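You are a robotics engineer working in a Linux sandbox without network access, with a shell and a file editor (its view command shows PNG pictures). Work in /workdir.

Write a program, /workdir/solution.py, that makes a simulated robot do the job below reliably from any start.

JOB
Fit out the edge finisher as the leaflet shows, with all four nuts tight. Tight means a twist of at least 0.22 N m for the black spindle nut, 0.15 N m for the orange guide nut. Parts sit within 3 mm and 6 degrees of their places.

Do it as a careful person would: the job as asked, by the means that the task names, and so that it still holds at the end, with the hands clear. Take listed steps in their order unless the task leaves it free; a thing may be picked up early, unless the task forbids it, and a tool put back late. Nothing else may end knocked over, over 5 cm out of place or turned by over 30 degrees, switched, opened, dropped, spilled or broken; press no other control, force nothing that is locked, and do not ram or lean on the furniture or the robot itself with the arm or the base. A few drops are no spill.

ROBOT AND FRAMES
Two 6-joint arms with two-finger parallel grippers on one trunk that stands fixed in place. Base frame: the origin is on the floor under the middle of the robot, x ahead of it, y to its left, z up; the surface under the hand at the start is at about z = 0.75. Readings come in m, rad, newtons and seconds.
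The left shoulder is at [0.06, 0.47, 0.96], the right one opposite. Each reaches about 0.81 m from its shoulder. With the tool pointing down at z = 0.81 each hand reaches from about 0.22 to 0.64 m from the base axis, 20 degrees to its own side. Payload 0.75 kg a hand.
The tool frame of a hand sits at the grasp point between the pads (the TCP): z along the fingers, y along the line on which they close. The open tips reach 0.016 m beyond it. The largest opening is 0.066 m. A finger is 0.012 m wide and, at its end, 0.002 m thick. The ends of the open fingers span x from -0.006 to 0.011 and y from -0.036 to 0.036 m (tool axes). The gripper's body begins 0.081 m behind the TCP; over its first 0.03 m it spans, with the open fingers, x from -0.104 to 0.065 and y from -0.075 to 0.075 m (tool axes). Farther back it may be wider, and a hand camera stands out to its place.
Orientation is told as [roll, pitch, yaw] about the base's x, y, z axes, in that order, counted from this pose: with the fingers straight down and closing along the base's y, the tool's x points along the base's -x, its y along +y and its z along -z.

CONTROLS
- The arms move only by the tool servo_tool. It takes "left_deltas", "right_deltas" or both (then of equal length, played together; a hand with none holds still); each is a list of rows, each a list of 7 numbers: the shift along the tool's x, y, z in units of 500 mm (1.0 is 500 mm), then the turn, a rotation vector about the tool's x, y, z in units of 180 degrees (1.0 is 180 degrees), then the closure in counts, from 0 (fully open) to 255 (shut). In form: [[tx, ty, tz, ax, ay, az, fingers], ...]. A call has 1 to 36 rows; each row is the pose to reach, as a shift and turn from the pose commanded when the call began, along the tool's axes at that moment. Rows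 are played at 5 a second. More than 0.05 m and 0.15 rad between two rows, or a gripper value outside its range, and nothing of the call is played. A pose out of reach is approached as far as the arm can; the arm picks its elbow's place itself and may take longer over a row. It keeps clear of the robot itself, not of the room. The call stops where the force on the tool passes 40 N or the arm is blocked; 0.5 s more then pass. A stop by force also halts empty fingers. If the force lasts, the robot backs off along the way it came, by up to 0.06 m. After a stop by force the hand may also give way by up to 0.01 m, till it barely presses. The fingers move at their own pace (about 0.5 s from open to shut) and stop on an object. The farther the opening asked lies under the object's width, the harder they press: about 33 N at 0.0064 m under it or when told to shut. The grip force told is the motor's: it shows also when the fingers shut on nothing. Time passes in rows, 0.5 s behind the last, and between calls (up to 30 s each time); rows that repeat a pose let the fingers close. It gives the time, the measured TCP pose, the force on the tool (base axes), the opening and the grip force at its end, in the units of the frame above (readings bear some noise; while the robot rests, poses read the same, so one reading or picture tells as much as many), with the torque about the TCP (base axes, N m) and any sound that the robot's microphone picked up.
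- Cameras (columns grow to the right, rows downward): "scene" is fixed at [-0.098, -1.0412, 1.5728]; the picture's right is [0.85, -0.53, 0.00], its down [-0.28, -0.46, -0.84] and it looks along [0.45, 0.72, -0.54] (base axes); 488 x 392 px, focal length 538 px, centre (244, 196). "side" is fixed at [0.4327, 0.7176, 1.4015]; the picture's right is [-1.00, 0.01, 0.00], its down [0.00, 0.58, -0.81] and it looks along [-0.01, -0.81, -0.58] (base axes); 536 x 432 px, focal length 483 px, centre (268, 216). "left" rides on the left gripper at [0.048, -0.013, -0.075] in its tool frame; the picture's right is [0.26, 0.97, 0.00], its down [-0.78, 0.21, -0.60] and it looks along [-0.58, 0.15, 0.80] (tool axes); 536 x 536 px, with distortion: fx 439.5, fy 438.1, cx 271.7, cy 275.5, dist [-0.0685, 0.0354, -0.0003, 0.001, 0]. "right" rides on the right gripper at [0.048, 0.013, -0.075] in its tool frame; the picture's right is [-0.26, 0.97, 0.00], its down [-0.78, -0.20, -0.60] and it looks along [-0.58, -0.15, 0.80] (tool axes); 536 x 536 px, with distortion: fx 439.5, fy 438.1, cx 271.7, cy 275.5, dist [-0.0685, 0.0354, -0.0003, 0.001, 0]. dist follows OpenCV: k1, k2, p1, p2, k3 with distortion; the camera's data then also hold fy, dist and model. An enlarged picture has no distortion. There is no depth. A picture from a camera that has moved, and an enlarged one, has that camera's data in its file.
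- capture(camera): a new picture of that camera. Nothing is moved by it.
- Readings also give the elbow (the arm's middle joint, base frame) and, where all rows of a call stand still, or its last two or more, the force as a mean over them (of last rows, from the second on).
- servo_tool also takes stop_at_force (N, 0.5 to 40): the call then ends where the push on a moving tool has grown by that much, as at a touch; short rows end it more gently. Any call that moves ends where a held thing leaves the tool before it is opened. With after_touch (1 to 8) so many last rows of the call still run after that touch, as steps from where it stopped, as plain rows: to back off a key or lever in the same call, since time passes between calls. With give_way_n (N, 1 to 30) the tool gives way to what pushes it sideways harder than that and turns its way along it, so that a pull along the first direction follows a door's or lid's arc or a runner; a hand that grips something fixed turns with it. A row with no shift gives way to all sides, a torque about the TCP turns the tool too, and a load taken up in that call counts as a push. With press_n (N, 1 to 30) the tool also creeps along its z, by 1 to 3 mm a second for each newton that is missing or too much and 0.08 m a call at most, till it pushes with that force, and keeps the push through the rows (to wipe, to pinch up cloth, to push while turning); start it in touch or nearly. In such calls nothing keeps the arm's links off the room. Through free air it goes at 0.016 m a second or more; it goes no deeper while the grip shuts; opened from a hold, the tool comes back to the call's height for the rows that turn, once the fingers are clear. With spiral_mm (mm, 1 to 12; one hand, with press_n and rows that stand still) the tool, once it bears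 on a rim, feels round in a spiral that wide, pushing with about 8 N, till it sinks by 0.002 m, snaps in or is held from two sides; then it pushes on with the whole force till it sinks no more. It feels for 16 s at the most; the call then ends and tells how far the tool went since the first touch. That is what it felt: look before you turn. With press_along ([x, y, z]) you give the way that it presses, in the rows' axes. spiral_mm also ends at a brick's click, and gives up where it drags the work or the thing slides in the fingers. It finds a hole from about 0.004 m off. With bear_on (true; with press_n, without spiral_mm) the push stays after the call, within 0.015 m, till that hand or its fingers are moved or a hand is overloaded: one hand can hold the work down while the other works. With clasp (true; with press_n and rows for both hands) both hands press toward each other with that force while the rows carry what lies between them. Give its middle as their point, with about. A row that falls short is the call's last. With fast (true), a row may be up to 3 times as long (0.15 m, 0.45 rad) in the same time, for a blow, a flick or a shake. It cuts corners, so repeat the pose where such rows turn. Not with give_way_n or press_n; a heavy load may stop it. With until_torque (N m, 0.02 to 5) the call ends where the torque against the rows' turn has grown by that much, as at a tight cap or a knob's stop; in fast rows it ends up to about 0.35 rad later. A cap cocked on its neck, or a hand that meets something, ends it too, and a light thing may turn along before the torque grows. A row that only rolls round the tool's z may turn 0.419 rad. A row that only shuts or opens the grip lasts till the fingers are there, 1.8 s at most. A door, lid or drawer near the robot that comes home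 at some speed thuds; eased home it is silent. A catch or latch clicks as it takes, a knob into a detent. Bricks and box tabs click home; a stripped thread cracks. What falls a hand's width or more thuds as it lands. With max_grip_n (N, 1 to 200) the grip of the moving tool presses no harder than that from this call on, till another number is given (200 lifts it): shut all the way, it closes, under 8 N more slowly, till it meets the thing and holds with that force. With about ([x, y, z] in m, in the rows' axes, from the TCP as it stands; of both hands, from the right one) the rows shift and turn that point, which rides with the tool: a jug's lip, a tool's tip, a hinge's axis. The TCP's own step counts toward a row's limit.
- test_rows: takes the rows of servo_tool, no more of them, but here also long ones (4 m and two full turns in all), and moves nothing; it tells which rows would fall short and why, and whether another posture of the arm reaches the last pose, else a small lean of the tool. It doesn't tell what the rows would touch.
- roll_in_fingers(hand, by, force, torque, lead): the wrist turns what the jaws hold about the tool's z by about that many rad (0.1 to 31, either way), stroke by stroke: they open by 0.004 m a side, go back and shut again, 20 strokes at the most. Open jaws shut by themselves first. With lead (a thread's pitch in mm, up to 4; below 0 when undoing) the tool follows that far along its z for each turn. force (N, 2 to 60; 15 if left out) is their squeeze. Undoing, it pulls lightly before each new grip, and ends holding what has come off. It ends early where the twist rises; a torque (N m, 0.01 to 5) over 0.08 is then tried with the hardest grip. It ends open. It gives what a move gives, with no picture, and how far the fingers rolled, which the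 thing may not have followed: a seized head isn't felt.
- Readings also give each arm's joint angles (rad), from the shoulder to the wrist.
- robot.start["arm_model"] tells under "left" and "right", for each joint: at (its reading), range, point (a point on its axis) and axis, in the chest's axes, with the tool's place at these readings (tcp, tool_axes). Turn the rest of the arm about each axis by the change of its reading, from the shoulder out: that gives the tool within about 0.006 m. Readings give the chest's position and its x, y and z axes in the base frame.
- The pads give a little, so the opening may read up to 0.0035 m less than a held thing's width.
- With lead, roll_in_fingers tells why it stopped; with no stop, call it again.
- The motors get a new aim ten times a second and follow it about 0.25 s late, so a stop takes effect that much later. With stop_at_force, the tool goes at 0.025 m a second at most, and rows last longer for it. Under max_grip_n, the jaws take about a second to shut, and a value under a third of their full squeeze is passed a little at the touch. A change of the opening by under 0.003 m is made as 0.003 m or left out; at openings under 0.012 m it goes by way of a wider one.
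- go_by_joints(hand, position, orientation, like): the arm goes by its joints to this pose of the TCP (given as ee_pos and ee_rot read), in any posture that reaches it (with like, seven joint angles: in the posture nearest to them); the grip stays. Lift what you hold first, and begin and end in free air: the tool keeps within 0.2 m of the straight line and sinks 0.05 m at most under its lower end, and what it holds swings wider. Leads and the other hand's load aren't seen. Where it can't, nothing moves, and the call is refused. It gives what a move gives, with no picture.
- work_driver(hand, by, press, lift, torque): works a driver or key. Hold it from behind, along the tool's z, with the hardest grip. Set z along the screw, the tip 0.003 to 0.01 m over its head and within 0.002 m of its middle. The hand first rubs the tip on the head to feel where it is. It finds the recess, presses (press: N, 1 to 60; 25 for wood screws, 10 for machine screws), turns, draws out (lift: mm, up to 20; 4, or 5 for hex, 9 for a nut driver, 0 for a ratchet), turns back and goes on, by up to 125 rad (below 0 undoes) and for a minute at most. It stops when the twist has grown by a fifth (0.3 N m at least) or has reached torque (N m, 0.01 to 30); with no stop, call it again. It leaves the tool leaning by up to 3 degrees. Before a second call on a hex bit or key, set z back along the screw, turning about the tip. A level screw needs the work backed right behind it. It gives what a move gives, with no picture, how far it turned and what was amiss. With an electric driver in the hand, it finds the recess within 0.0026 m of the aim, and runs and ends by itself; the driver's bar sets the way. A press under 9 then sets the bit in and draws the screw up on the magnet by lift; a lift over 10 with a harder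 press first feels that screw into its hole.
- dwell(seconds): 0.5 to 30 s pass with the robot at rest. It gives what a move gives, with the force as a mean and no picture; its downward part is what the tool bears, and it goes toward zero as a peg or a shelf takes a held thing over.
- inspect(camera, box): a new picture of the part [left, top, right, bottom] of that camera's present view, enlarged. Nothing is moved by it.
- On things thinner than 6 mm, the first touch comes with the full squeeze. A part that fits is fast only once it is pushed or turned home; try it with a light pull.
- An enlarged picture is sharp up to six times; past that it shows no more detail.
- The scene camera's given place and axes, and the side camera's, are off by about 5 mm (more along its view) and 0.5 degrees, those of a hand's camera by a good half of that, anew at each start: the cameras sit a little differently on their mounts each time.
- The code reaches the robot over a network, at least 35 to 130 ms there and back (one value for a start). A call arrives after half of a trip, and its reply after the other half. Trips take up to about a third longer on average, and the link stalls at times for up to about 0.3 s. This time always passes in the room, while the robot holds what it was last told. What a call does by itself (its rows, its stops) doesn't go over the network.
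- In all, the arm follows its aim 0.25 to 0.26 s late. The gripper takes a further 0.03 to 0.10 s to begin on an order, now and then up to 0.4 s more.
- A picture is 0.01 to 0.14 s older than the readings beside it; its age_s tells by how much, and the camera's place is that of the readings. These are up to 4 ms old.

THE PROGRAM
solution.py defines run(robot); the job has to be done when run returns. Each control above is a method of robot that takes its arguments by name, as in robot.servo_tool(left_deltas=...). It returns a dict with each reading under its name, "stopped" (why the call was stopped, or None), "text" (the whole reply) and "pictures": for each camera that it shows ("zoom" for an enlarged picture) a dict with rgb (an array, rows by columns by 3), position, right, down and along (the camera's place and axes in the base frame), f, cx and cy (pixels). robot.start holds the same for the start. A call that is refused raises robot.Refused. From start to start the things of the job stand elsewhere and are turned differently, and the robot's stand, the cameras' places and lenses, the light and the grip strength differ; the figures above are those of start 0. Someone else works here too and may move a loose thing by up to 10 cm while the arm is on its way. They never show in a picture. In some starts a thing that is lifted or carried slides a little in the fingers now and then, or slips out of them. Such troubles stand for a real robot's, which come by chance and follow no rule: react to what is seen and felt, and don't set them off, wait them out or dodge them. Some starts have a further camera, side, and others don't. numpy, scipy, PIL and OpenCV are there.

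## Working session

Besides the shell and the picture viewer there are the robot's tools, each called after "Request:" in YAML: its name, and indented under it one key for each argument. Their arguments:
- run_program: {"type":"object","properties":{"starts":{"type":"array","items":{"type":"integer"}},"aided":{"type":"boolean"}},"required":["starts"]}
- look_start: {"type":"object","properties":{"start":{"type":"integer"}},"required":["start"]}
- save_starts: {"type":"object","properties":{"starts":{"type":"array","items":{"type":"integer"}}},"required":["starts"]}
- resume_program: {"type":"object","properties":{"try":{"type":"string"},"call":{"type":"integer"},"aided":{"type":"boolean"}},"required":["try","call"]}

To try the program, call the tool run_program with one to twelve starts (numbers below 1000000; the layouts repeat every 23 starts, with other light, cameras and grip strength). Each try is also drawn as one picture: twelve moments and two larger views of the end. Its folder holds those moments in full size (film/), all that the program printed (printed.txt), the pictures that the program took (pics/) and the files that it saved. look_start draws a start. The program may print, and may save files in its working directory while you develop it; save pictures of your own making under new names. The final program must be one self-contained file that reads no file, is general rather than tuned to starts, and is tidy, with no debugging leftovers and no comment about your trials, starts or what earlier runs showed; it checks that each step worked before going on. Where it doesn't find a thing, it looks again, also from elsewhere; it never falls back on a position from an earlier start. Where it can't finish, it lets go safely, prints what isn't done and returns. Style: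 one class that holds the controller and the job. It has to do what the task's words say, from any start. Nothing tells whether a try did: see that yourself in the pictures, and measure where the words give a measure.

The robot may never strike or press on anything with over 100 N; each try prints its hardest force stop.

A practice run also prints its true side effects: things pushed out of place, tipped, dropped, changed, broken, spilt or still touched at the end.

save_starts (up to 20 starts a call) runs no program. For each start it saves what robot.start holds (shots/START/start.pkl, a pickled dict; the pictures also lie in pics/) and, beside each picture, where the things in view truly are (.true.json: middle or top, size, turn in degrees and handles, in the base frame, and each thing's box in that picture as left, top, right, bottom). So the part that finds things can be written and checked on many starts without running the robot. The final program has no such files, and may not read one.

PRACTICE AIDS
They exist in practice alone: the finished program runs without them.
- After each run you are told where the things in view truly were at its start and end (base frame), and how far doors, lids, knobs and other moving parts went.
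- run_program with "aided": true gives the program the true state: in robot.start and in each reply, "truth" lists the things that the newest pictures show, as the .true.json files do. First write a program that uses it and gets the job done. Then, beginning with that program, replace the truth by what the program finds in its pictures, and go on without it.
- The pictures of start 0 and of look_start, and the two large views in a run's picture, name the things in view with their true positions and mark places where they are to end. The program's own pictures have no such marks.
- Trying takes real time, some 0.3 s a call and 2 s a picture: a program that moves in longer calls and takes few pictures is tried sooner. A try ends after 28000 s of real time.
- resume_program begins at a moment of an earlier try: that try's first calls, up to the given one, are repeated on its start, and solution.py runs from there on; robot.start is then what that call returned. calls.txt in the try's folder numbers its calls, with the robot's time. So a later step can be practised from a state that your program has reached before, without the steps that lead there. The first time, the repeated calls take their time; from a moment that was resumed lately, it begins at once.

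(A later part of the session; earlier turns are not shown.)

```bash
cd /workdir && cat src/20_fit.py src/30_parts.py
```

```text
    # -------------------------------------------------------------------------------------- pictures

    @staticmethod
    def given_pose(picture):
        axes = np.array([picture["right"], picture["down"], picture["along"]], float).T
        return pose(Rotation.from_matrix(axes).as_matrix(), 1000 * np.array(picture["position"]))

    def look(self, hand, point=None, radius=0.0):
        """Let the hand come to rest and take a picture with its camera; given a point, one enlarged round that."""
        self.call("dwell", seconds=0.5)
        if point is None:
            return self.make_view(hand, self.call("capture", camera=hand)["pictures"][hand])
        plain = SimpleNamespace(picture=self.robot.start["pictures"][hand])
        size = plain.picture["rgb"].shape[0]
        point = apply(self.arm[hand].tip @ inverse(self.tip_pose(hand)), point)
        half = int(np.clip(plain.picture["f"] * radius / point[2], size / 10, size / 2))
        left, top = np.clip(self.pixels(plain, point) - half, 0, size - 2 * half).astype(int).tolist()
        reply = self.call("inspect", camera=hand, box=[left, top, left + 2 * half, top + 2 * half])
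        return self.make_view(hand, reply["pictures"]["zoom"])

    def make_view(self, hand, picture):
        rgb = picture["rgb"].astype("f4")
        red, green, blue = cv2.split(rgb)
        pale = 0.7 * blue + 0.3 * green - 0.6 * np.maximum(red - blue, 0)
        lifted = 16 * np.sqrt(rgb + 6)
        grey = lifted.mean(2, keepdims=True)
        channels = cv2.GaussianBlur(np.dstack([pale, 0.58 * grey + 1.2 * (lifted - grey)]), (0, 0), 0.7)
        view = SimpleNamespace(picture=picture, rgb=rgb, channels=channels, hand=hand,
                               tool=self.read_tool(hand), angles=self.read_angles(hand))
        view.camera = self.camera_pose(self.arm[hand], view.tool, view.angles)
        view.blocked = self.finger_mask(view, self.opening(hand))
        return view

    @staticmethod
    def pixels(view, points):
        """Where points, given in the camera's frame, lie in the picture."""
        picture = view.picture
        flat = points[..., :2] / np.maximum(points[..., 2:], 1.0)
        if "dist" in picture:
            k1, k2, p1, p2, k3 = picture["dist"]
            x, y = flat[..., 0], flat[..., 1]
            r2 = np.minimum(x * x + y * y, 1.5)
            gain = 1 + r2 * (k1 + r2 * (k2 + r2 * k3))
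            flat = np.stack([x * gain + 2 * p1 * x * y + p2 * (r2 + 2 * x * x),
                             y * gain + 2 * p2 * x * y + p1 * (r2 + 2 * y * y)], -1)
        return flat * (picture["f"], picture.get("fy", picture["f"])) + (picture["cx"] - 0.5, picture["cy"] - 0.5)

    @staticmethod
    def in_sight(view, points, pixels):
        height, width = view.blocked.shape
        inside = (points[..., 2] > 15) & (pixels.min(-1) > 3) & (pixels[..., 0] < width - 4) & (pixels[..., 1] < height - 4)
        at = np.where(inside[..., None], pixels, 0).astype(int)
        return inside & ~view.blocked[at[..., 1], at[..., 0]]

    def project_edges(self, view, relative, points, tangents):
        """Edge points in the camera's frame, their pixels and their outward normals in the picture."""
        seen = apply(relative, points)
        pixels = self.pixels(view, seen)
        step = self.pixels(view, apply(relative, points + 0.1 * tangents)) - pixels
        step /= np.linalg.norm(step, axis=1)[:, None] + 1e-12
        return seen, pixels, np.stack([-step[:, 1], step[:, 0]], 1)

    @staticmethod
    def scan(view, pixels, normals, polarity, span):
        """Offsets and strengths of the edges that cross each normal."""
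        offsets = np.arange(-span - 1, span + 1.1, 0.5)
        line = pixels[:, None] + offsets[None, :, None] * normals[:, None]
        across = normals[:, None, ::-1] * (1, -1)
        profile = sum(sample(view.channels, line + k * across) for k in (-1, 0, 1)) / 3
        drop = profile[:, :-2] - profile[:, 2:]
        slope = np.where(polarity[:, None] == 0, np.linalg.norm(drop[..., 1:], axis=2), drop[..., 0] * polarity[:, None])
        before, here, after = slope[:, :-2], slope[:, 1:-1], slope[:, 2:]
        peak = (here > before) & (here >= after) & (here > 2.5)
        fine = 0.25 * (before - after) / np.minimum(before - 2 * here + after, -1e-6)
        return offsets[2:-2] + np.where(peak, fine, 0), np.where(peak, here / (np.abs(here) + 10), 0)

    @staticmethod
    def contrasts(view, grain):
        """Products of the picture's slopes at this grain, from which the contrast across any direction follows."""
        smooth = cv2.GaussianBlur(view.channels[..., 1:], (0, 0), grain)
        across, down = (cv2.Sobel(smooth, cv2.CV_32F, *order) * (grain / 4) for order in ((1, 0), (0, 1)))
        return np.dstack([(across * across).sum(2), 2 * (across * down).sum(2), (down * down).sum(2)])

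    def seek(self, view, contrasts, edges, guess, shifts):
        """Score shifts of a thing, given in its own axes, by the contrast across its edges."""
        points, tangents, _ = edges(inverse(guess)[:3, 3])
        seen, _, normals = self.project_edges(view, guess, points, tangents)
        seen = seen + (shifts @ guess[:3, :3].T)[:, None]
        pixels = self.pixels(view, seen)
        squares = np.stack([normals[:, 0] ** 2, normals[:, 0] * normals[:, 1], normals[:, 1] ** 2], 1)
        contrast = np.sqrt(np.maximum((sample(contrasts, pixels) * squares).sum(2), 0))
        return np.where(self.in_sight(view, seen, pixels), contrast / (contrast + 12), 0.15).mean(1)

    def fit_edges(self, view, edges, guess, spread, span, start=None):
        """Fit a thing's pose in the camera's frame to the picture.

        edges(eye) gives its edge points as seen from a place in its own frame; spread is the doubt in
        the guess, as six deviations or as a covariance, in its own axes.
        """
        prior = np.diag(1 / np.square(spread)) if np.ndim(spread) == 1 else np.linalg.inv(spread)
        fit = SimpleNamespace(pose=guess if start is None else start, support=0.0, share=0.0, information=0 * prior)
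        for limit in [s for s in (30, 16, 9, 5) if s <= span] + [3, 2.5]:
            blur = 0.42 * limit if limit > 5 else 0.27 * limit
            points, tangents, polarity = edges(inverse(fit.pose)[:3, 3])
            seen, pixels, normals = self.project_edges(view, fit.pose, points, tangents)
            use = self.in_sight(view, seen, pixels)
            if use.sum() < 8:
                fit.support = fit.share = 0.0
                break
            points, pixels, normals = points[use], pixels[use], normals[use]
            offsets, strengths = self.scan(view, pixels, normals, polarity[use], limit)
            for _ in range(4):
                seen = apply(fit.pose, points)
                now = self.pixels(view, seen)
                gaps = offsets - ((now - pixels) * normals).sum(1)[:, None]
                votes = strengths * np.exp(-0.5 * (gaps / blur) ** 2)
                total = votes.sum(1)
                weights, residuals = total / (total + 0.08), (votes * gaps).sum(1) / (total + 1e-9)
                rate = np.stack([((self.pixels(view, seen + 0.01 * axis) - now) * normals).sum(1) / 0.01
                                 for axis in fit.pose[:3, :3].T], 1)
                rate = np.hstack([rate, np.cross(points, rate)])
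                fit.information = rate.T @ (rate * weights[:, None]) / blur ** 2
                pull = rate.T @ (weights * residuals) / blur ** 2 - prior @ difference(guess, fit.pose)
                fit.pose = fit.pose @ nudge(np.linalg.solve(fit.information + prior, pull))
            fit.support, fit.share = weights.sum(), weights.mean()
        return fit

    # --------------------------------------------------------------------------------------- fingers

    @staticmethod
    def finger_corners(width, side, rise):
        """The inner and outer corners of a finger's cross-section, this far above its end."""
        inner, outer = side * (width / 2 + 0.098 * rise), side * (width / 2 + 2.2 + 0.426 * rise)
        return np.array([[4.9 + 0.357 * rise, inner, -rise], [-4.9 - 0.357 * rise, inner, -rise],
                         [-4.9 - 0.205 * rise, outer, -rise], [4.9 + 0.205 * rise, outer, -rise]])

    def finger_mask(self, view, width):
        mask = np.zeros(view.rgb.shape[:2], "u1")
        for side in (1, -1):
            corners = np.vstack([self.finger_corners(width, side, rise) for rise in range(0, 61, 10)])
            pixels = self.pixels(view, apply(self.arm[view.hand].tip, corners))
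            cv2.fillConvexPoly(mask, cv2.convexHull(pixels.astype("i4")), 1)
        return cv2.dilate(mask, np.ones((9, 9), "u1")) > 0

    def finger_edges(self, width):
        edges = []
        for side in (1, -1):
            end, low, high = (self.finger_corners(width, side, rise) for rise in (0, 30, 45))
            for a, b, count in ((end[0], end[1], 6), (end[1], high[1], 24), (low[3], end[3], 24)):
                edges.append((segment(*(a, b)[::side], count), 0))
        return gather(edges)

    def find_fingers(self, hand):
        """Learn from their outlines where the fingers are in front of the camera."""
        arm = self.arm[hand]
        view = self.look(hand)
        view.blocked[:] = False
        edges = self.finger_edges(self.opening(hand))
        guess = inverse(arm.mount) @ pose(None, TIP)
        dark = cv2.GaussianBlur(np.log(view.rgb.max(2) + 10), (0, 0), 1.5)
        shifts = np.stack(np.meshgrid(*[np.arange(-8, 8.1, 1.0)] * 3), -1).reshape(-1, 3)
        seen, _, normals = self.project_edges(view, guess, *edges[:2])
        pixels = self.pixels(view, seen + shifts[:, None])
        contrast = np.clip(sample(dark, pixels + 5 * normals) - sample(dark, pixels - 5 * normals), -0.5, 0.8).mean(1)
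        fit = self.fit_edges(view, lambda eye: edges, guess, [4, 4, 4, 0.005, 0.005, 0.005], 9,
                             shifted(guess, shifts[contrast.argmax()]))
        if fit.share > 0.6:
            arm.tip = fit.pose
        return fit.share > 0.6

    # --------------------------------------------------------------------------------------- machine

    def machine_edges(self, eye):
        """The edges of the machine that show from this place in its frame."""
        x, y = PLATE
        corners = [(x, -y, 0), (x, y, 0), (-x, y, 0), (-x, -y, 0)]
        groups = [[(segment(corners[i], corners[(i + 1) % 4], 40 if i % 2 else 60), 1) for i in range(4)]]
        solids = [None]
        for px, py, radius, height in POSTS.values():
            foot, first, _, second = cylinder_outline(eye, (px, py), radius - 0.1, 0, height - 1, 4)
            groups.append([(foot, -1), (first, 0), (second, 0)])
            solids.append(((px, py), radius + 2, 0, height + 1))
        *centre, radius, height = ROUND_SOCKET
        groups.append([(edge, -1) for edge in cylinder_outline(eye, centre, radius, 0, height, 18)])
        solids.append((centre, radius + 2, 0, height + 1))
        *centre, half, height = SQUARE_SOCKET
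        groups.append([(edge, -1) for edge in box_outline(eye, centre, half, 0, height, 4)[0]])
        solids.append((centre, 1.3 * half + 2, 0, height + 1))
        points, tangents, polarity = gather(sum(groups, []))
        owner = np.concatenate([np.full(sum(len(e[0]) for e, _ in group), i) for i, group in enumerate(groups)])
        shows = np.ones(len(points), bool)
        for i, solid in enumerate(solids):
            if solid:
                shows &= (owner == i) | ~hidden(points, eye, *solid)
        shows &= ~self.behind_parts(points, eye, self.fitted + self.parts_in_hand())
        return points[shows], tangents[shows], polarity[shows]

    def behind_parts(self, points, eye, parts):
        covered = np.zeros(len(points), bool)
        for part in parts:
            for centre, radius, low, high in self.cylinders(part.kind, part.place):
                covered |= hidden(points, eye, centre, radius + 2, low - 1, high + 1)
        return covered

    def parts_in_hand(self):
        return [SimpleNamespace(kind=arm.held.kind, place=inverse(self.machine) @ self.tip_pose(hand) @ arm.held.pose)
                for hand, arm in self.arm.items() if arm.held]

    @staticmethod
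    def cylinders(kind, place):
        """Upright cylinders that together cover a part."""
        radius, height = PARTS[kind][:2]
        spots = np.linspace(-1, 1, 15) * (GUIDE_HALF_LENGTH - 6) if kind == "guide" else [0]
        radius *= {"guide": 1.15, "wax": 1.35}.get(kind, 1)
        return [(apply(place, (x, 0, 0))[:2], radius, place[2, 3], place[2, 3] + height) for x in spots]

    def spot_machine(self, view):
        """Places where the picture shows a plain pale plate of the machine's size, the likeliest first."""
        cell = 4.0
        xs, ys = np.arange(150, 800, cell), np.arange(-450, 450, cell)
        grid = np.stack([*np.meshgrid(xs, ys, indexing="ij"), np.full((len(xs), len(ys)), TABLE + PLATE_HEIGHT)], -1)
        seen = apply(inverse(view.camera), grid)
        pixels = self.pixels(view, seen)
        red, green, blue = cv2.split(sample(view.rgb, pixels) + 1)
        lit = self.in_sight(view, seen, pixels) & (green > 60)
        if lit.sum() < 2000:
            return
        wood = np.percentile((blue / red)[lit], 15)
        pale = lit * ((blue / red > 1.38 * wood) & (red / green > 0.85)) - 0.7 * (lit & (blue / red < 1.2 * wood))
        a, b = np.meshgrid(*[np.arange(-45, 46) * cell] * 2, indexing="ij")
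        yaws, scores = np.radians(np.arange(-30, 31, 3)), []
        for yaw in yaws:
            margin = np.maximum(np.abs(a * np.cos(yaw) + b * np.sin(yaw)) - PLATE[0],
                                np.abs(b * np.cos(yaw) - a * np.sin(yaw)) - PLATE[1])
            inside, band = margin < 0, (margin >= 0) & (margin < 24)
            kernel = inside / inside.sum() - band / band.sum()
            scores.append(cv2.filter2D(pale, -1, kernel, borderType=cv2.BORDER_CONSTANT))
        scores = np.where(grid[..., 0] < REACH + 30, scores, -np.inf)
        for _ in range(3):
            k, i, j = np.unravel_index(scores.argmax(), scores.shape)
            scores[:, np.linalg.norm(grid - grid[i, j], axis=2) < 60] = -np.inf
            yield pose(turn(UP * yaws[k]), grid[i, j])

    def find_machine(self):
        """Look down from one place after another until the machine's edges fit a picture."""
        for x, y, yaw in ((360, 130, -0.2), (340, 20, 0.0), (430, 250, -0.9), (430, 60, -1.2)):
            for hand, arm in self.arm.items():
                self.follow(hand, [pose(attitude(arm.side * yaw, -0.3), (x, arm.side * y, LOOKOUT_HEIGHT))])
                self.find_fingers(hand)
                view = self.look(hand)
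                self.park(hand)
                for guess in self.spot_machine(view):
                    fit = self.search_machine(view, guess)
                    if fit.share > 0.7 and fit.support > 130:
                        found = view.camera @ fit.pose
                        self.machine = pose(turn(UP * heading(found[:, 0])), [*found[:2, 3], TABLE + PLATE_HEIGHT])
                        return
        raise Setback("the machine is not to be seen")

    def search_machine(self, view, machine):
        """Fit the machine in a picture whose camera pose is still some degrees in doubt."""
        guess = inverse(view.camera) @ machine
        smooth = cv2.GaussianBlur(view.channels[..., 0], (0, 0), 3)
        slopes = np.dstack([cv2.Sobel(smooth, cv2.CV_32F, *order) / 8 for order in ((1, 0), (0, 1))])
        points, tangents, polarity = self.machine_edges(inverse(guess)[:3, 3])
        tilts = np.stack(np.meshgrid(*[np.arange(-0.2, 0.201, 0.01)] * 2, [0]), -1).reshape(-1, 3)
        tilts = Rotation.from_rotvec(tilts).as_matrix()
        starts = []
        for roll in np.arange(-0.15, 0.151, 0.03):
            rolled = pose(turn(UP * roll)) @ guess
            seen, _, normals = self.project_edges(view, rolled, points, tangents)
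            seen = seen @ tilts.transpose(0, 2, 1)
            pixels = self.pixels(view, seen)
            drop = -(sample(slopes, pixels) * normals).sum(2) * polarity
            score = (np.tanh(drop / 4) * self.in_sight(view, seen, pixels)).sum(1)
            starts.append((score.max(), pose(tilts[score.argmax()]) @ rolled))
        starts.sort(key=lambda start: -start[0])
        fits = [self.fit_edges(view, self.machine_edges, guess, [50, 50, 50, 0.1, 0.1, 0.1], 16, start)
                for _, start in starts[:5]]
        return max(fits, key=lambda fit: fit.support)

    def calibrate(self):
        """Fit the arms' errors and the machine's place to all pictures of the machine so far."""
        arm_spread = np.r_[[2.0] * 3, [0.012] * 2, 0.02, 0.02, 0.02, 0.04, 0.04, 0.05, [3.0] * 3, [0.007] * 3]
        prior = 1 / np.r_[arm_spread, arm_spread, 50, 50, 0.5, 0.2] ** 2
        floor = np.diag(np.r_[[0.3] * 3, [0.001] * 3] ** 2)
        for _ in range(3):
            values = np.r_[self.arm["left"].errors, self.arm["right"].errors,
                           0, 0, self.machine[2, 3] - TABLE - PLATE_HEIGHT, 0]
            normal, pull = np.diag(prior), -prior * values
            for sighting in self.sightings:
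                arm = self.arm[sighting.hand]
                camera = self.camera_pose(arm, sighting.tool, sighting.angles)
                _, axes, points = self.forward(arm, sighting.angles)
                centre, rotation = self.machine[:3, 3], self.machine[:3, :3]
                turns = [(axis, points[0]) for axis in np.eye(3)[:2]] + list(zip(axes, points))
                rates = [np.r_[axis, 0, 0, 0] for axis in np.eye(3)]
                rates += [np.r_[np.cross(axis, centre - point), axis] for axis, point in turns]
                rates += [np.r_[axis, 0, 0, 0] for axis in camera[:3, :3].T]
                rates += [np.r_[np.cross(axis, centre - camera[:3, 3]), axis] for axis in camera[:3, :3].T]
                rate = np.zeros((len(prior), 6))
                first = 17 * HANDS.index(sighting.hand)
                rate[first:first + 17], rate[34:] = rates, -np.eye(6)[[0, 1, 2, 5]]
                rate = np.hstack([rate[:, :3] @ rotation, rate[:, 3:] @ rotation]).T
                error = -difference(self.machine, camera @ sighting.fit.pose)
                weight = np.linalg.inv(np.linalg.inv(sighting.fit.information + 1e-6 * np.eye(6)) + floor)
                sighting.misfit = error @ weight @ error
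                weight /= 1 + sighting.misfit / 40 if sighting.weighed else 1
                normal += rate.T @ weight @ rate
                pull += rate.T @ weight @ error
            step = np.linalg.solve(normal, pull)
            self.arm["left"].errors += step[:17]
            self.arm["right"].errors += step[17:34]
            self.machine = pose(turn(UP * step[37]) @ self.machine[:3, :3], self.machine[:3, 3] + step[34:37])
        for sighting in self.sightings:
            sighting.weighed = True

    def note_sighting(self, view, fit):
        self.sightings.append(SimpleNamespace(hand=view.hand, tool=view.tool, angles=view.angles, fit=fit, weighed=False))
        self.calibrate()
        view.camera = self.camera_pose(self.arm[view.hand], view.tool, view.angles)

    def viewpoint(self, hand, target, yaw, lean, height):
        """The fingers' pose at this height from which the camera has the target ahead of their ends."""
        camera = pose(attitude(yaw, lean)) @ inverse(self.arm[hand].tip)
        ray = camera[:3, :3] @ (0, -0.2, 1)
        position = np.asarray(target) + ray * (height + camera[2, 3] - target[2]) / ray[2] - camera[:3, 3]
        return pose(attitude(yaw, lean), position)

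    def learn_arm(self, hand):
        """Look at the machine from several postures to learn where the hand truly is."""
        arm = self.arm[hand]
        fingers_found, good = False, 0
        for yaw, lean, height in ((0.5, 0.0, 1010), (0.0, 0.0, 1000), (1.1, 0.1, 1000), (1.65, 0.15, 980), (0.8, -0.2, 975),
                                  (0.4, 0.35, 945), (-0.45, 0.15, 980), (0.75, 0.15, 950), (1.2, 0.35, 960)):
            self.follow(hand, [self.viewpoint(hand, self.machine[:3, 3], -arm.side * yaw, lean, height)])
            fingers_found = fingers_found or self.find_fingers(hand)
            view = self.look(hand)
            if good < 2:
                fit = self.search_machine(view, self.machine)
            else:
                fit = self.fit_edges(view, self.machine_edges, inverse(view.camera) @ self.machine, [8, 8, 8, 0.03, 0.03, 0.03], 16)
            if fit.share > 0.6 and fit.support > 70:
                self.note_sighting(view, fit)
                good += 1
        self.park(hand)
        if good < 4 or not fingers_found:
            raise Setback(f"the {hand} hand's camera does not make out the machine and the fingers")

    # ----------------------------------------------------------------------------------------- parts

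    @staticmethod
    def part_edges(kind, eye):
        """The edges of a part that show from this place in its frame."""
        shape, middle = PARTS[kind], np.zeros(2)
        if kind in ("wax", "guide"):
            half = (shape.face + (GUIDE_HALF_LENGTH - shape.radius) * (kind == "guide"), shape.face)
            edges = sum(box_outline(eye, middle, half, 0.3, shape.height - shape.drop, 3 if kind == "guide" else 1.5), [])
            edges += [arc((side * GUIDE_HOLE, 0), shape.mouth, shape.height, 0, 2 * np.pi, 24)
                      for side in (1, -1) if kind == "guide"]
            return gather([(edge, 0) for edge in edges])
        edges = [arc(middle, shape.face, shape.height, 0, 2 * np.pi, 60)]
        bevels = [(shape.rim, shape.drop, 1, 60)] if shape.rim else []
        if shape.mouth:
            edges.append(arc(middle, shape.mouth, shape.height, 0, 2 * np.pi, 30))
            bevels.append((shape.mouth - 0.6, 0.6, -1, 30))
        for radius, drop, sense, count in bevels:
            points, tangents = arc(middle, radius, shape.height - drop, 0, 2 * np.pi, count)
            shows = ((sense * np.cross(tangents, UP) + UP) * (eye - points)).sum(1) > 0
            edges.append((points[shows], tangents[shows]))
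        if shape.height > 17:
            foot, first, _, second = cylinder_outline(eye, middle, shape.radius, shape.drop, shape.height - 3, 12)
            edges += [foot, first, second]
        return gather([(edge, 0) for edge in edges])

    def fit_part(self, view, kind, guess, spread, reach, depth=0.0, squashed=1.0):
        """Fit a part to a picture, after a search this far to its sides and along the line of sight, and over its tilts."""
        def edges(eye):
            points, tangents, polarity = self.part_edges(kind, eye)
            shows = ~behind_machine(apply(camera @ guess, points) + 2 * UP, camera[:3, 3])
            return points[shows] * (1, squashed, 1), tangents[shows] * (1, squashed, 1), polarity[shows]

        camera, top = inverse(self.machine) @ view.camera, UP * PARTS[kind].height
        if len(edges(inverse(guess)[:3, 3])[0]) < 20:
            return SimpleNamespace(pose=guess, support=0.0, share=0.0)
        scale, eye = view.picture["f"] / guess[2, 3], inverse(guess)[:3, 3] - top
        step = max(1.5 / scale, reach / 18)
        contrasts, starts = self.contrasts(view, 0.7 * step * scale), []
        for tilt in lattice((1.6 * spread[3], 1.6 * spread[4], 0), 0.08):
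            for nearer in lattice([depth], 2.0):
                tilted = guess @ pose(turn(tilt), top - turn(tilt) @ top + nearer * eye / np.linalg.norm(eye))
                shifts = lattice((reach, reach, 0), step)
                scores = self.seek(view, contrasts, edges, tilted, shifts)
                starts.append((scores.max(), tilted @ pose(None, shifts[scores.argmax()])))
        starts.sort(key=lambda start: -start[0])
        return max((self.fit_edges(view, edges, guess, spread, 5, start) for _, start in starts[:8]), key=lambda fit: fit.support)
```

```bash
cd /workdir && cat src/35_survey.py src/40_room.py
```

```text
    # ---------------------------------------------------------------------------------------- survey

    def survey(self):
        """Look over the table, from more and more places, until every part that is still needed is found. Tells what is not."""
        views = []
        for swing, lean, drop in ((0.0, -0.3, 0), (0.3, -0.1, 30), (-0.3, 0.1, 50)):
            for hand, arm in self.arm.items():
                self.ask_opening(hand, OPEN)
                for x, y, yaw, more in ((-90, 270, 0.4, 0), (-90, 270, 0, 0), (-90, 150, 0, 0), (0, 270, -1, 0),
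                                        (-170, 270, -1.5, 0), (-170, 70, -1.5, 0), (170, 270, -1.5, 0.3)):
                    target = apply(self.machine, (x, arm.side * y, -PLATE_HEIGHT))
                    self.travel(hand, self.viewpoint(hand, target, arm.side * (yaw + swing), lean + more, LOOKOUT_HEIGHT - drop),
                                exactly=False)
                    views.append(self.look(hand))
            missing = self.take_stock(views)
            if not missing:
                break
        return missing

    def overhead(self, view, images, height):
        """Maps, with cells of 2 mm, of what these images hold at a height of the machine's frame; where it shows well."""
        size = (MAP[1] + 1, MAP[0] + 1)
        points = np.dstack([*np.meshgrid(*[np.linspace(-half, half, half // 4 + 1) for half in MAP], indexing="ij"),
                            np.full(np.array(MAP) // 4 + 1, height)])
        relative = inverse(view.camera) @ self.machine
        seen, eye = apply(relative, points), inverse(relative)[:3, 3]
        steep = eye[2] - height > 0.6 * np.linalg.norm(seen, axis=2)
        coarse = np.dstack([self.pixels(view, seen), steep & ~behind_machine(points, eye)]).astype("f4")
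        fine = cv2.warpAffine(coarse, np.float32([[4, 0, 0], [0, 4, 0]]), size)
        clear = cv2.remap((~view.blocked).astype("f4"), fine[..., 0], fine[..., 1], cv2.INTER_LINEAR)
        return [sample(image, fine) for image in images], (clear > 0.99) & (fine[..., 2] > 0.7)

    def tints(self, view):
        """The picture's colours counted from that of the table's wood, or None if too little of it shows."""
        logs = np.log(cv2.GaussianBlur(view.rgb, (0, 0), 0.8) + 8)
        tints = np.dstack([logs.mean(2), logs[..., 0] - logs[..., 1], logs[..., 1] - logs[..., 2]])
        (colours,), shows = self.overhead(view, [tints], -PLATE_HEIGHT)
        near = np.s_[MAP[0] // 2 - 120:MAP[0] // 2 + 75:3, MAP[1] // 2 - 170:MAP[1] // 2 + 170:3]
        colours = colours[near][shows[near]]
        if len(colours) < 200:
            return None
        warmth = colours[:, 1:].sum(1)
        return tints - np.median(colours[np.abs(warmth - np.percentile(warmth, 75)) < 0.15], 0)

    def paint(self, pictures, tint, height):
        """Maps of how many pictures show this colour at a height, and of how many show the place at all."""
        layers = [self.overhead(view, [agreement(tints, tint)], height) for view, tints in pictures]
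        return sum(agrees * shows for (agrees,), shows in layers), sum(shows.astype("f4") for _, shows in layers)

    @staticmethod
    def stencil(kind, yaw):
        """Masks of a part's top and of a band round it."""
        shape = PARTS[kind]
        half = (shape.face + (GUIDE_HALF_LENGTH - shape.radius) * (kind == "guide"), shape.face)
        count = round(half[0] / 2 + 7)
        points = np.abs(lattice((2 * count, 2 * count, 0), 2) @ turn(UP * yaw))[:, :2]
        spot = np.linalg.norm(points, axis=1)
        margin = (points - half).max(1) if kind in ("wax", "guide") else spot - shape.face
        top = (margin < -0.5) & ((spot > shape.mouth + 0.5) | (not shape.mouth) | (kind == "guide"))
        return [mask.reshape(2 * count + 1, -1).astype("f4") for mask in (top, (margin > 3) & (margin < 8))]

    def candidates(self, pictures, kind, ground, count):
        """The places on the table or on the plate where the colours look most like this part's top."""
        agreed, seen = self.paint(pictures, TINTS[kind], ground + PARTS[kind].height)
        agreed, seen = agreed / np.maximum(seen, 1), np.minimum(seen, 1)
        yaws = np.radians({"guide": np.arange(0, 180, 4), "wax": np.arange(0, 90, 15)}.get(kind, [0]))
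        scores = []
        for yaw in yaws:
            inside, around = (cv2.filter2D(agreed, -1, mask) / np.maximum(cv2.filter2D(seen, -1, mask), 0.6 * mask.sum())
                              for mask in self.stencil(kind, yaw))
            scores.append(inside - around)
        cells = lattice(MAP, 2.0).reshape(*seen.shape, 2)
        allowed = (np.abs(cells) < BODY).all(2) == (ground == 0)
        for x, y, radius, _ in SITES.values():
            allowed &= np.linalg.norm(cells - (x, y), axis=2) > radius + 5
        which, scores = np.argmax(scores, 0), np.max(scores, 0) * allowed
        for _ in range(count):
            at = np.unravel_index(scores.argmax(), scores.shape)
            if scores[at] > 0.2:
                yield scores[at], pose(turn(UP * yaws[which[at]]), (*cells[at], ground))
            scores[np.linalg.norm(cells - cells[at], axis=2) < 1.5 * PARTS[kind].radius] = 0

    def showing(self, view, part, camera=None):
        """The share of a part's top that shows to the camera of this view, or would from another place."""
        shape = PARTS[part.kind]
        spots = [centre for centre, *_ in self.cylinders(part.kind, part.place)]
        rim = np.vstack([arc(spot, 0.9 * shape.face, part.place[2, 3] + shape.height + 1.1, 0, 2 * np.pi, 12)[0] for spot in spots])
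        relative = inverse(view.camera if camera is None else camera) @ self.machine
        seen, eye = apply(relative, rim), inverse(relative)[:3, 3]
        others = [other for other in self.fitted + self.loose if other is not part]
        return (self.in_sight(view, seen, self.pixels(view, seen)) & ~behind_machine(rim, eye)
                & ~self.behind_parts(rim, eye, others)).mean()

    def confirm(self, part, views):
        """Fit a part's edges in the pictures that show it best. Corrects its place and tells how well they fit."""
        guesses = [(self.showing(view, part), inverse(view.camera) @ self.machine @ part.place, view) for view in views]
        guesses.sort(key=lambda guess: np.linalg.norm(guess[1][:3, 3]) / 500 - guess[0])
        fits = [(self.fit_part(view, part.kind, guess, self.doubt(part.kind, 4), 5), view)
                for shows, guess, view in guesses[:4] if shows > 0.5]
        fits = sorted(fits, key=lambda pair: -pair[0].share)[:2]
        if not fits:
            return 0.0
        places = [inverse(self.machine) @ view.camera @ fit.pose for fit, view in fits]
        part.place = pose(turn(UP * heading(places[0][:, 0])), [*np.mean(places, 0)[:2, 3], part.place[2, 3]])
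        return np.mean([fit.share for fit, _ in fits])

    @staticmethod
    def doubt(kind, sideways, height=0.05, tilt=0.001):
        """The spread for fitting a part; its turn about the upright shows only if it is not round."""
        return [sideways, sideways, height, tilt, tilt, {"wax": 0.05, "guide": 0.015}.get(kind, 0.0002) * sideways]

    def take_stock(self, views):
        """Find the parts that are not yet fitted and map all else that stands about. Tells what is missing."""
        pictures = [(view, tints) for view in views if (tints := self.tints(view)) is not None]
        missing = [step.kind for step in STEPS[len(self.fitted):]]
        self.loose = []
        for ground in (-PLATE_HEIGHT, 0.0):
            found = []
            for kind in sorted(set(missing)):
                for likeness, place in self.candidates(pictures, kind, ground, missing.count(kind) + 3):
                    part = SimpleNamespace(kind=kind, place=place)
                    share = self.confirm(part, views)
                    part.score = likeness + 2 * share if share > 0.4 else 0
                    found.append(part)
            for part in sorted(found, key=lambda part: -part.score):
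                if part.kind in missing and part.score > 1.45 and all(self.apart(part, other) for other in self.loose):
                    self.loose.append(part)
                    missing.remove(part.kind)
        self.map_clutter(pictures)
        return missing

    def apart(self, part, other):
        return all(np.linalg.norm(a[0] - b[0]) > 0.7 * (a[1] + b[1])
                   for a in self.cylinders(part.kind, part.place) for b in self.cylinders(other.kind, other.place))

    def map_clutter(self, pictures):
        """Whatever is not bare table is taken for a low thing, at the back for a leaning sheet, in front for the drop."""
        wood, _ = self.paint(pictures, WOOD, -PLATE_HEIGHT)
        bench, seen = self.paint(pictures, BENCH, -PLATE_HEIGHT)
        bare = cv2.warpAffine(((wood > 0.7) | (bench > 0.8 * seen)).astype("u1"), np.float32([[2, 0, 0], [0, 2, 0]]),
                              self.clutter.shape[::-1], flags=cv2.INTER_NEAREST)
        bare[self.footprint(pose(), np.add(BODY, 4))] = 1
        for part in self.loose:
            for centre, radius, *_ in self.cylinders(part.kind, part.place):
                bare[self.footprint(pose(None, (*centre, 0)), radius + 5)] = 1
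        _, labels, sizes, _ = cv2.connectedComponentsWithStats(cv2.morphologyEx(bare, cv2.MORPH_CLOSE, disc(4)))
        covered = labels != 1 + sizes[1:, cv2.CC_STAT_AREA].argmax()
        large = cv2.morphologyEx(covered.astype("u1"), cv2.MORPH_OPEN, np.ones((45, 45), "u1"))
        depth = np.zeros(large.shape, "f4")
        for row in range(MAP[0] + 100, len(depth)):
            depth[row] = (depth[row - 1] + 1) * large[row]
        heights = np.maximum(np.where(large, 35, 6 * covered), np.minimum(10 * np.ceil(0.21 * depth), 270))
        heights[np.logical_and.accumulate(covered) & (np.arange(len(depth)) < MAP[0] - 200)[:, None]] = 0.5
        self.clutter = (heights - PLATE_HEIGHT).astype("f4")

    # ---------------------------------------------------------------------------- room for the hands

    def footprint(self, place, size):
        """The map's cells under a round thing of this radius, or under a box of these half sizes."""
        cells = lattice([np.linalg.norm(size) + 1] * 2, 1.0) + np.rint(place[:2, 3])
        offsets = (cells - place[:2, 3]) @ place[:2, :2]
        inside = (np.abs(offsets) <= size).all(1) if np.ndim(size) else np.linalg.norm(offsets, axis=1) <= size
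        return self.cells(cells[inside])

    @staticmethod
    def cells(points):
        index = np.clip(np.rint(points[..., :2]) + MAP, 0, np.multiply(MAP, 2)).astype(int)
        return index[..., 0], index[..., 1]

    def relief(self, without=None, parts=None):
        """A map, with cells of 1 mm, of how high things stand in the machine's frame."""
        things = [(pose(), BODY, 0), (pose(None, (*SWITCH[:2], 0)), SWITCH[2:4], SWITCH[4])]
        things += [(pose(None, (x, y, 0)), (size, size) if site == "square socket" else size, top)
                   for site, (x, y, size, top) in SITES.items() if site != "studs"]
        for part in self.fitted + self.loose if parts is None else parts:
            if part is not without:
                radius, height = PARTS[part.kind][:2]
                size = {"wax": (radius, radius), "guide": (GUIDE_HALF_LENGTH, radius)}.get(part.kind, radius)
                things.append((part.place, size, part.place[2, 3] + height))
        heights = self.clutter.copy()
        for place, size, top in things:
            cells = self.footprint(place, size)
            heights[cells] = np.maximum(heights[cells], top)
        return heights

    def hand_points(self, hand, width):
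        """Points on the fingers, the rail, the camera, the housing across from it and the wrist, in the tip frame."""
        points = []
        for side in (1, -1):
            for rise in (0, 3, 7, 12, 17, 22, 27, 32, 37, 42, 47, 52, 58, 64, 72, 80):
                corners = self.finger_corners(width, side, min(rise, 66)) - UP * max(rise - 66, 0)
                points += [corners, (corners + np.roll(corners, 1, 0)) / 2]
        points += [lattice((26, 78, 0), 13) + (-2, 0, -89), lattice((39, 78, 0), 13) + (-6, 0, -125),
                   lattice((10, 10, 10), 10) + (46, -13 * self.arm[hand].side, -96),
                   lattice((26, 26, 0), 13) + (-88, 0, -110), lattice((0, 26, 13), 13) + (-120, 0, -140),
                   lattice((45, 45, 0), 15) + (-4, 0, -165), lattice((45, 45, 0), 15) + (-4, 0, -215)]
        return np.vstack(points)

    def clearance(self, relief, tips, points):
        """For each pose of the fingers, how far to the side these points stay from all that is as high as they."""
        relative = (inverse(self.machine) @ tips).astype("f4")
        spots = points.astype("f4") @ relative[:, :3, :3].transpose(0, 2, 1) + relative[:, None, :3, 3]
        caution = -0.04 * points[:, 2]
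        rows, columns = self.cells(spots)
        top, left = max(rows.min() - 25, 0), max(columns.min() - 25, 0)
        patch = relief[top:rows.max() + 25, left:columns.max() + 25]
        levels = np.unique(patch)
        room = [cv2.distanceTransform((patch < level).astype("u1"), cv2.DIST_L2, 5) for level in [*levels, np.inf]]
        above = np.searchsorted(levels, spots[..., 2] - caution)
        return np.minimum(np.array(room)[above, rows - top, columns - left] - caution, 20).min(1)

    def strain(self, hand, tips):
        """How awkward poses of the fingers are, also for being near one that brought trouble: infinite if out of reach."""
        wrist = self.stretch(self.arm[hand], tips)
        level, distance = np.linalg.norm(wrist[..., :2], axis=-1), np.linalg.norm(wrist, axis=-1)
        slope, elbow = np.arctan2(wrist[..., 2], level), np.arccos(np.minimum(distance / ARM_LENGTH, 1))
        bend = slope - elbow - np.arctan2(tips[..., 2, 2], (tips[..., :2, 2] * wrist[..., :2]).sum(-1) / level)
        roll = np.abs(self.roll(hand, tips))
        cost, possible = (roll / 1.7) ** 2, (distance > 180) & (roll < 2.5)
        for room, ample, worst in ((REACH - 2 - distance, 28, 3), (self.room_to_trunk(tips) - 1, 30, 6),
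                                   (slope + elbow - UPPER_ARM_SLOPE, 0.06, 4), (bend - WRIST_BEND, 0.27, 3.2)):
            cost, possible = cost + worst * np.maximum(1 - room / ample, 0) ** 2, possible & (room > 0)
        for trouble in self.arm[hand].troubles:
            cost = cost + 3 * np.exp(-(((tips - trouble) / (0.6, 0.6, 0.6, 60)) ** 2).sum((-2, -1)))
        return np.where(possible, cost, np.inf)

    def roll(self, hand, tips):
        """How far the hand is turned away from the way the arm points."""
        wrist = self.stretch(self.arm[hand], tips)
        return wrap(np.arctan2(-tips[..., 0, 1], tips[..., 1, 1]) - np.arctan2(wrist[..., 1], wrist[..., 0]))

    def travel(self, hand, goal, exactly=True):
        """Go up, across and down to a pose, as high as the things on the way ask for; unless exactly, stay that high."""
        arm = self.arm[hand]
        for other in HANDS:
            if other != hand and not self.arm[other].parked:
                self.park(other)
        start = self.tip_pose(hand)
        if np.linalg.norm((goal - start)[:2, 3]) < 10 and np.linalg.norm(difference(start, goal)[3:]) < 0.08:
            return self.move(hand, [goal], 15)
        swing = (self.roll(hand, goal) + heading(self.stretch(arm, goal))
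                 - self.roll(hand, start) - heading(self.stretch(arm, start)))
        unswung = pose(turn(-UP * swing) @ goal[:3, :3], goal[:3, 3])
        step = difference(start, unswung)
        count = int(max(np.linalg.norm((goal - start)[:2, 3]) / 30, (abs(swing) + np.linalg.norm(step[3:])) / 0.11)) + 2
        path = [between(start, unswung, share) for share in np.linspace(0, 1, count)]
        path = [pose(turn(UP * swing * k / (count - 1)) @ tip[:3, :3], tip[:3, 3]) for k, tip in enumerate(path)]

        points = self.hand_points(hand, OPEN)
        if arm.held:
            rims = [arc(centre, radius, 0, 0, 2 * np.pi, 8)[0] for centre, radius, *_ in self.cylinders(arm.held.kind, pose())]
            points = np.vstack([points, apply(arm.held.pose, np.vstack(rims))])
        floor = np.maximum(cv2.dilate(self.relief(), np.ones((37, 37), "u1")), 0) + 14
        heights = []
        for tip in path:
            for _ in range(3):
                spots = apply(inverse(self.machine) @ self.within_reach(arm, tip), points)
                tip = shifted(tip, UP * max((floor[self.cells(spots)] - spots[:, 2]).max(), 0))
            heights.append(tip[2, 3])
        apart = np.abs(np.subtract.outer(*[np.arange(count)] * 2))
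        heights = (np.array(heights) - 20 * np.maximum(apart - 1, 0)).max(1)
        path = [shifted(tip, UP * (height - tip[2, 3])) for tip, height in zip(path, heights)]

        legs = [(path[:1], 20)] if heights[0] > start[2, 3] + 5 else []
        legs += [(path[1:], 40)] + ([([goal], 15)] if exactly and heights[-1] > goal[2, 3] + 1 else [])
        for tips, pace in legs:
            self.move(hand, tips, pace)

    def move(self, hand, tips, pace):
        """A move through free air."""
        stopped = self.follow(hand, tips, pace)
        if stopped or np.linalg.norm((self.tip_pose(hand) - self.within_reach(self.arm[hand], tips[-1]))[:3, 3]) > 35:
            raise Setback(f"the {hand} arm did not get where it was sent ({stopped or 'blocked'})")

    def park(self, hand):
        arm = self.arm[hand]
        home = pose(attitude(0, 0), arm.shoulder + (220, 0, 60))
        if self.tip_pose(hand)[2, 3] > LOOKOUT_HEIGHT - 60 or self.machine is None:
            self.follow(hand, [home])
        else:
            arm.parked = True
            self.travel(hand, home)
        arm.parked = True
```

```bash
cd /workdir && cat src/45_plan.py src/60_job.py src/90_run.py
```

```text
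    # -------------------------------------------------------------------------------------- planning

    @staticmethod
    def grasp(kind, lean, height, ahead=0.0, cant=0.0):
        """The fingers' pose on a part, in its frame. With cant, one finger ends higher than the other."""
        height += 3.4 * abs(np.sin(lean)) - PARTS[kind].radius * abs(cant)
        ahead += min(PARTS[kind].height - height, 12) / 2 * np.tan(lean)
        return pose(turn((cant, 0, 0)) @ attitude(0, lean), (ahead, 0, height))

    def rate(self, hand, width, tips, relief, lift=0.0):
        """The costs of these poses of the fingers at this opening, and the room that they have."""
        cost = (self.strain(hand, tips) + self.strain(hand, pose(None, UP * lift) @ tips)) / 2
        room, possible = np.zeros(cost.shape), np.isfinite(cost)
        if possible.any():
            room[possible] = self.clearance(relief, tips[possible], self.hand_points(hand, width))
        return np.where(room > 1.5, cost + (np.maximum(10 - room, 0) / 3) ** 2, np.inf), room

    def berths(self, kind, place, relief, lift=50.0, gaps=(0,), grasps=None):
        """For each hand and grasp, the best way for it to face a part at this place or a small gap above."""
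        count, radius = {"wax": 4, "guide": 2}.get(kind, 36), PARTS[kind].radius
        places = np.array([place @ pose(turn(UP * 2 * np.pi * k / count), UP * gap) for gap in gaps for k in range(count)])
        grasps = grasps or [(self.grasp(kind, lean, height), (lean / 0.2) ** 2 / 2 + rank)
                            for lean in LEANS for rank, height in enumerate(GRIPS[kind])]
        tips = self.machine @ places @ np.array([grasp for grasp, _ in grasps])[:, None]
        result = []
        for hand in HANDS:
            costs, rooms = self.rate(hand, 2 * (radius + SLACK), tips, relief, lift)
            for (grasp, effort), cost, room in zip(grasps, costs + np.repeat(gaps, count) / 3, rooms):
                k = cost.argmin()
                result.append(SimpleNamespace(hand=hand, grasp=grasp, place=places[k], cost=cost[k] + effort,
                                              width=2 * (radius + np.clip(SLACK + 0.6 * (room[k] - 4), SLACK, 9))))
        return result

    def site_berths(self, step):
        x, y, _, top = SITES[step.site]
        low = top - 4 if step.kind in PITCH else step.seat
        return self.berths(step.kind, pose(turn(UP * np.pi / 2), (x, y, low)), self.relief(), top + 12 - low, (0, 5, 10))

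    def free_spots(self, kind, relief):
        """Some places on the bare table, near the robot, where a part can stand."""
        taken = (relief > -PLATE_HEIGHT).astype("u1")
        if kind == "guide":
            taken = cv2.dilate(taken, np.ones((1, 2 * int(GUIDE_HALF_LENGTH) - 50), "u1"))
        spots = lattice((80, 400, 0), 10) + (340, 0, TABLE)
        places = apply(inverse(self.machine), spots)
        room = cv2.distanceTransform(1 - taken, cv2.DIST_L2, 5)[self.cells(places)] - PARTS[kind].radius
        score = np.where(room > 16, np.minimum(room, 35) - np.abs(spots[:, 1]) / 10 - np.abs(spots[:, 0] - 300) / 10, -np.inf)
        for _ in range(6):
            best = score.argmax()
            if np.isfinite(score[best]):
                yield pose(turn(UP * np.pi / 2), places[best])
            score[np.linalg.norm(spots - spots[best], axis=1) < 55] = -np.inf

    def plan(self, step):
        """The cheapest move of a part toward its site: straight there, or to where another grasp can take it on."""
        def cheapest(part, sources, goals, further=0.0):
            source, goal = min(zip(sources, goals), key=lambda pair: pair[0].cost + pair[1].cost)
            return SimpleNamespace(part=part, source=source, goal=goal, final=not further, cost=source.cost + goal.cost + further)

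        relief, goals = self.relief(), self.site_berths(step)
        sources = [(part, self.berths(part.kind, part.place, self.relief(part))) for part in self.loose if part.kind == step.kind]
        if not sources:
            raise Setback(f"no {step.kind} is to be seen")
        plans = [cheapest(*source, goals) for source in sources]
        if min(plan.cost for plan in plans) > EASY:
            for spot in self.free_spots(step.kind, relief):
                stops = self.berths(step.kind, spot, relief)
                plans += [cheapest(*source, stops, cheapest(None, stops, goals).cost + EASY) for source in sources]
        best = min(plans, key=lambda plan: plan.cost)
        if np.isinf(best.cost):
            raise Setback(f"there is no room to take the {step.kind} to its place")
        return best

    def hardship(self, part, place):
        """What it will cost to take a part from this place when the last turn of its kind has come."""
        last = max(index for index, step in enumerate(STEPS) if step.kind == part.kind)
        parts = [SimpleNamespace(kind=kind, place=pose(turn(UP * np.pi / 2), (*SITES[site][:2], seat))) for kind, site, seat in STEPS[:last]]
        parts += [other for other in self.loose if other.kind in [step.kind for step in STEPS[last + 1:]]]
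        return min(way.cost for way in self.berths(part.kind, place, self.relief(part, parts)))

    def pinches(self, part):
        """Ways to take a part that is hard to get at: also by its very top, off its middle and askew."""
        kind = part.kind
        grasps = [(self.grasp(kind, lean, height, ahead, cant), (lean / 0.25) ** 2 / 2 + rank + ahead / 4 + 10 * abs(cant))
                  for lean in np.arange(0, 0.7, 0.03) for rank, height in enumerate(GRIPS[kind])
                  for ahead in ((0, 5, 9) if height > 30 else (0,)) for cant in lattice([0.3 * (height > 30)], 0.1)[:, 0]]
        return self.berths(kind, part.place, self.relief(part), grasps=grasps)

    @staticmethod
    def lowest_corner(tip):
        return -np.sign(tip[2, :3].round(6)) * FINGER_END

    def drags(self, part):
        """Ways to pull a part along the table, with a corner of the shut fingers in its hole, to where it is easy to take."""
        def trail(place, shift):
            front = apply(place, hole) + shift
            return pose(turn(UP * heading(front - apply(place, -hole))), front) @ pose(None, -hole)

        def gap(place):
            return min(free[self.cells(centre)] - radius for centre, radius, *_ in self.cylinders(part.kind, place))

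        hole, relief = np.array([GUIDE_HOLE * (part.kind == "guide"), 0, 0]), self.relief(part)
        free = cv2.distanceTransform((relief == -PLATE_HEIGHT).astype("u1"), cv2.DIST_L2, 5)
        angles = np.array([(yaw, lean, roll) for yaw in np.arange(0, 6.25, 0.1)
                           for lean in np.arange(0.35, 1.06, 0.05) for roll in (-1, -0.5, 0, 0.5, 1)])
        grasps = [pose(attitude(yaw, lean) @ turn(UP * roll), hole + UP * (PARTS[part.kind].height - 3)) for yaw, lean, roll in angles]
        grasps = np.array([grasp @ pose(None, -self.lowest_corner(grasp)) for grasp in grasps])
        efforts = (np.maximum(angles[:, 1] - 0.6, 0) / 0.15) ** 2 + np.abs(angles[:, 2])
        ways = []
        for place in (part.place, part.place @ pose(turn(UP * np.pi)))[:1 + hole.any()]:
            for hand in HANDS:
                costs = self.rate(hand, 0, self.machine @ place @ grasps, relief, 30)[0] + efforts
                best = costs.argsort()[:min(np.isfinite(costs).sum(), 30)]
                for angle in np.arange(0, 6.2, np.pi / 12) if len(best) else ():
                    costs = efforts[best]
                    for length in range(0, 201, 20):
                        shift = length * along(angle)
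                        tips = self.machine @ shifted(place, shift) @ grasps[best]
                        costs = np.maximum(costs, self.rate(hand, 0, tips, relief)[0] + efforts[best])
                        if np.isinf(costs.min()) or gap(trail(place, shift)) < min(gap(place) + length / 8, 8) - 1:
                            break
                        if length >= 40 and (left := self.hardship(part, trail(place, shift))) < np.inf:
                            ways.append(SimpleNamespace(hand=hand, grasp=grasps[best[costs.argmin()]], place=place, width=0,
                                                        shift=shift, cost=costs.min() + length / 80 + left))
        return ways

    def plan_rescue(self, part):
        """A part to move now, and the way, if this one would be hard to take later on: itself, or else a neighbour."""
        hardship = self.hardship(part, part.place)
        if hardship < EASY + 2:
            return None
        way = min(self.pinches(part) + (self.drags(part) if PARTS[part.kind].mouth else []), key=lambda way: way.cost)
        if way.cost < hardship - 1:
            return part, way
        for other in sorted(self.loose, key=lambda other: np.linalg.norm((other.place - part.place)[:2, 3])):
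            if np.isinf(hardship) and other is not part and np.linalg.norm((other.place - part.place)[:2, 3]) < 130:
                way = min(self.pinches(other), key=lambda way: way.cost)
                if way.cost < np.inf:
                    return other, way
        return None

    def plan_strokes(self, nut, seat):
        """The hand, its grasp and the falling run of yaws that turn a nut farthest in one stroke."""
        relief, options = self.relief(nut), []
        seated = pose(None, (*nut.place[:2, 3], seat))
        for hand, arm in self.arm.items():
            yaws = heading(apply(inverse(self.machine), arm.shoulder) * -1 + seated[:3, 3]) + np.arange(2.4, -2.45, -0.1)
            for lean in (0.0, 0.1, 0.2, 0.3, 0.4, 0.5):
                grasp = self.grasp(nut.kind, lean, GRIPS[nut.kind][0])
                tips = np.array([self.machine @ seated @ pose(turn(UP * yaw)) @ grasp for yaw in yaws])
                cost, room = self.rate(hand, 2 * (PARTS[nut.kind].radius + SLACK), tips, relief, nut.place[2, 3] - seat)
                good = np.r_[False, (cost < 7) & (room > 4), False]
                for first, last in np.flatnonzero(np.diff(good)).reshape(-1, 2):
                    options.append(SimpleNamespace(hand=hand, grasp=grasp, yaws=yaws[first:last],
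                                                   worth=(last - first - 1) * (1 - 1.2 * lean) / (1 + cost[first:last].mean() / 8)))
        if not options:
            raise Setback(f"there is no room to turn the {nut.kind}")
        return max(options, key=lambda option: option.worth)

    # ------------------------------------------------------------------------------------------- job

    def fit(self, step):
        """Bring the next part to its place, by way of the table if one grasp will not do."""
        for _ in range(6):
            plan = self.plan(step)
            hand, grasp = plan.source.hand, plan.source.grasp
            plan.part.place = plan.source.place
            self.ask_opening(hand, plan.source.width)
            if self.locate(hand, plan.part, grasp) > 3:
                continue
            self.pick_up(hand, plan.part, grasp)
            if plan.final:
                return self.insert(plan.goal, step)
            self.set_down(plan.goal)
        raise Setback(f"the {step.kind} does not get to the {step.site}")

    def check_seat(self, step):
        """See that the part fitted last sits where it belongs."""
        part = self.fitted[-1]
        self.lookout(part.way.hand, part, part.way.grasp)
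        above = self.gauge(part.way.hand, part)
        if above is None or above > 2.8:
            raise Setback(f"the {step.kind} does not sit at its place on the {step.site}")

    def put_aside(self, hand):
        """Set the held part down on a free spot of the table."""
        held, relief = self.arm[hand].held, self.relief()
        ways = [way for spot in self.free_spots(held.kind, relief)
                for way in self.berths(held.kind, spot, relief, gaps=(0, 5, 12), grasps=[(inverse(held.pose), 0)])
                if way.hand == hand]
        if not any(np.isfinite(way.cost) for way in ways):
            raise Setback(f"there is no room to set the {held.kind} down")
        self.set_down(min(ways, key=lambda way: way.cost))

    def rescue(self, part, way):
        """Take a part from where it is hard to get at."""
        part.place = way.place
        self.ask_opening(way.hand, way.width)
        if self.locate(way.hand, part, way.grasp) > 3:
            return
        if way.width:
            self.pick_up(way.hand, part, way.grasp)
            self.put_aside(way.hand)
        else:
            self.drag(part, way)
            self.survey()

    def prepare(self):
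        """Move the parts that would be hard to take later on, while the machine still leaves room for that."""
        while self.rescues < RESCUES and (rescue := next(filter(None, map(self.plan_rescue, self.loose)), None)):
            self.rescues += 1
            try:
                self.rescue(*rescue)
            except Setback as setback:
                self.note(setback)
                self.clear_hands()
                self.survey()

    def clear_hands(self):
        """Empty both hands and take them out of the way."""
        for hand, arm in self.arm.items():
            if arm.held and not self.grips(hand, arm.held.kind):
                arm.held = None
            if arm.held:
                self.put_aside(hand)
            elif self.reading[hand + "_grasp_force"] > 3:
                self.set_opening(hand, self.opening(hand) + 2 * SLACK)
        for hand, arm in self.arm.items():
            if not arm.parked:
                self.park(hand)

    def find_on_site(self, step):
        """The step's part, in a list, if it shows on its site."""
        way = min(self.site_berths(step), key=lambda way: way.cost)
        part = SimpleNamespace(kind=step.kind, way=way, place=levelled(way.place, step.seat + 5 * (step.kind in PITCH)))
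        self.lookout(way.hand, part, way.grasp)
        above = self.gauge(way.hand, part)
        if above is None or part.place[2, 3] + above < step.seat - 3:
            return []
        if step.kind in PITCH:
            part.place[2, 3] += above
        return [part]

    def recover(self, index):
        """After a setback, look anew where the parts are: first on the step's site, then on the table."""
        self.clear_hands()
        released = self.fitted[index:]
        del self.fitted[index:]
        self.fitted += self.find_on_site(STEPS[index])
        if STEPS[index].kind in self.survey() and len(self.fitted) == index:
            self.fitted += released

    def note(self, setback):
        """Tell of a setback, and keep the next attempts off the pose in which it came."""
        print(f"Setback: {setback}.")
        for hand, arm in self.arm.items():
            if not arm.parked:
                arm.troubles = [*arm.troubles[-2:], self.tip_pose(hand)]

    def do_step(self, index):
        step = STEPS[index]
        for attempt in range(ATTEMPTS):
            try:
                if attempt:
                    self.recover(index)
                if attempt or not index:
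                    self.prepare()
                if len(self.fitted) == index:
                    self.fit(step)
                return self.tighten(step) if step.kind in PITCH else self.check_seat(step)
            except Setback as setback:
                self.note(setback)
        raise Setback(f"the {step.kind} could not be fitted to the {step.site}")

    def get_ready(self):
        for hand in HANDS:
            self.park(hand)
        self.find_machine()
        for hand in HANDS:
            self.learn_arm(hand)
        self.survey()

    def run(self):
        done = 0
        try:
            self.get_ready()
            while done < len(STEPS):
                self.do_step(done)
                done += 1
                for arm in self.arm.values():
                    arm.troubles = []
        except (Setback, self.robot.Refused) as setback:
            print(f"Stopped: {setback}.")
        try:
            self.clear_hands()
        except (Setback, self.robot.Refused) as setback:
            print(f"The hands could not be cleared: {setback}.")
        for step in STEPS[done:]:
            print(f"Not done: the {step.kind} on the {step.site}.")
        if done == len(STEPS):
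            print("The edge finisher is fitted out and its four nuts are tight.")


def run(robot):
    EdgeFinisherJob(robot).run()
```

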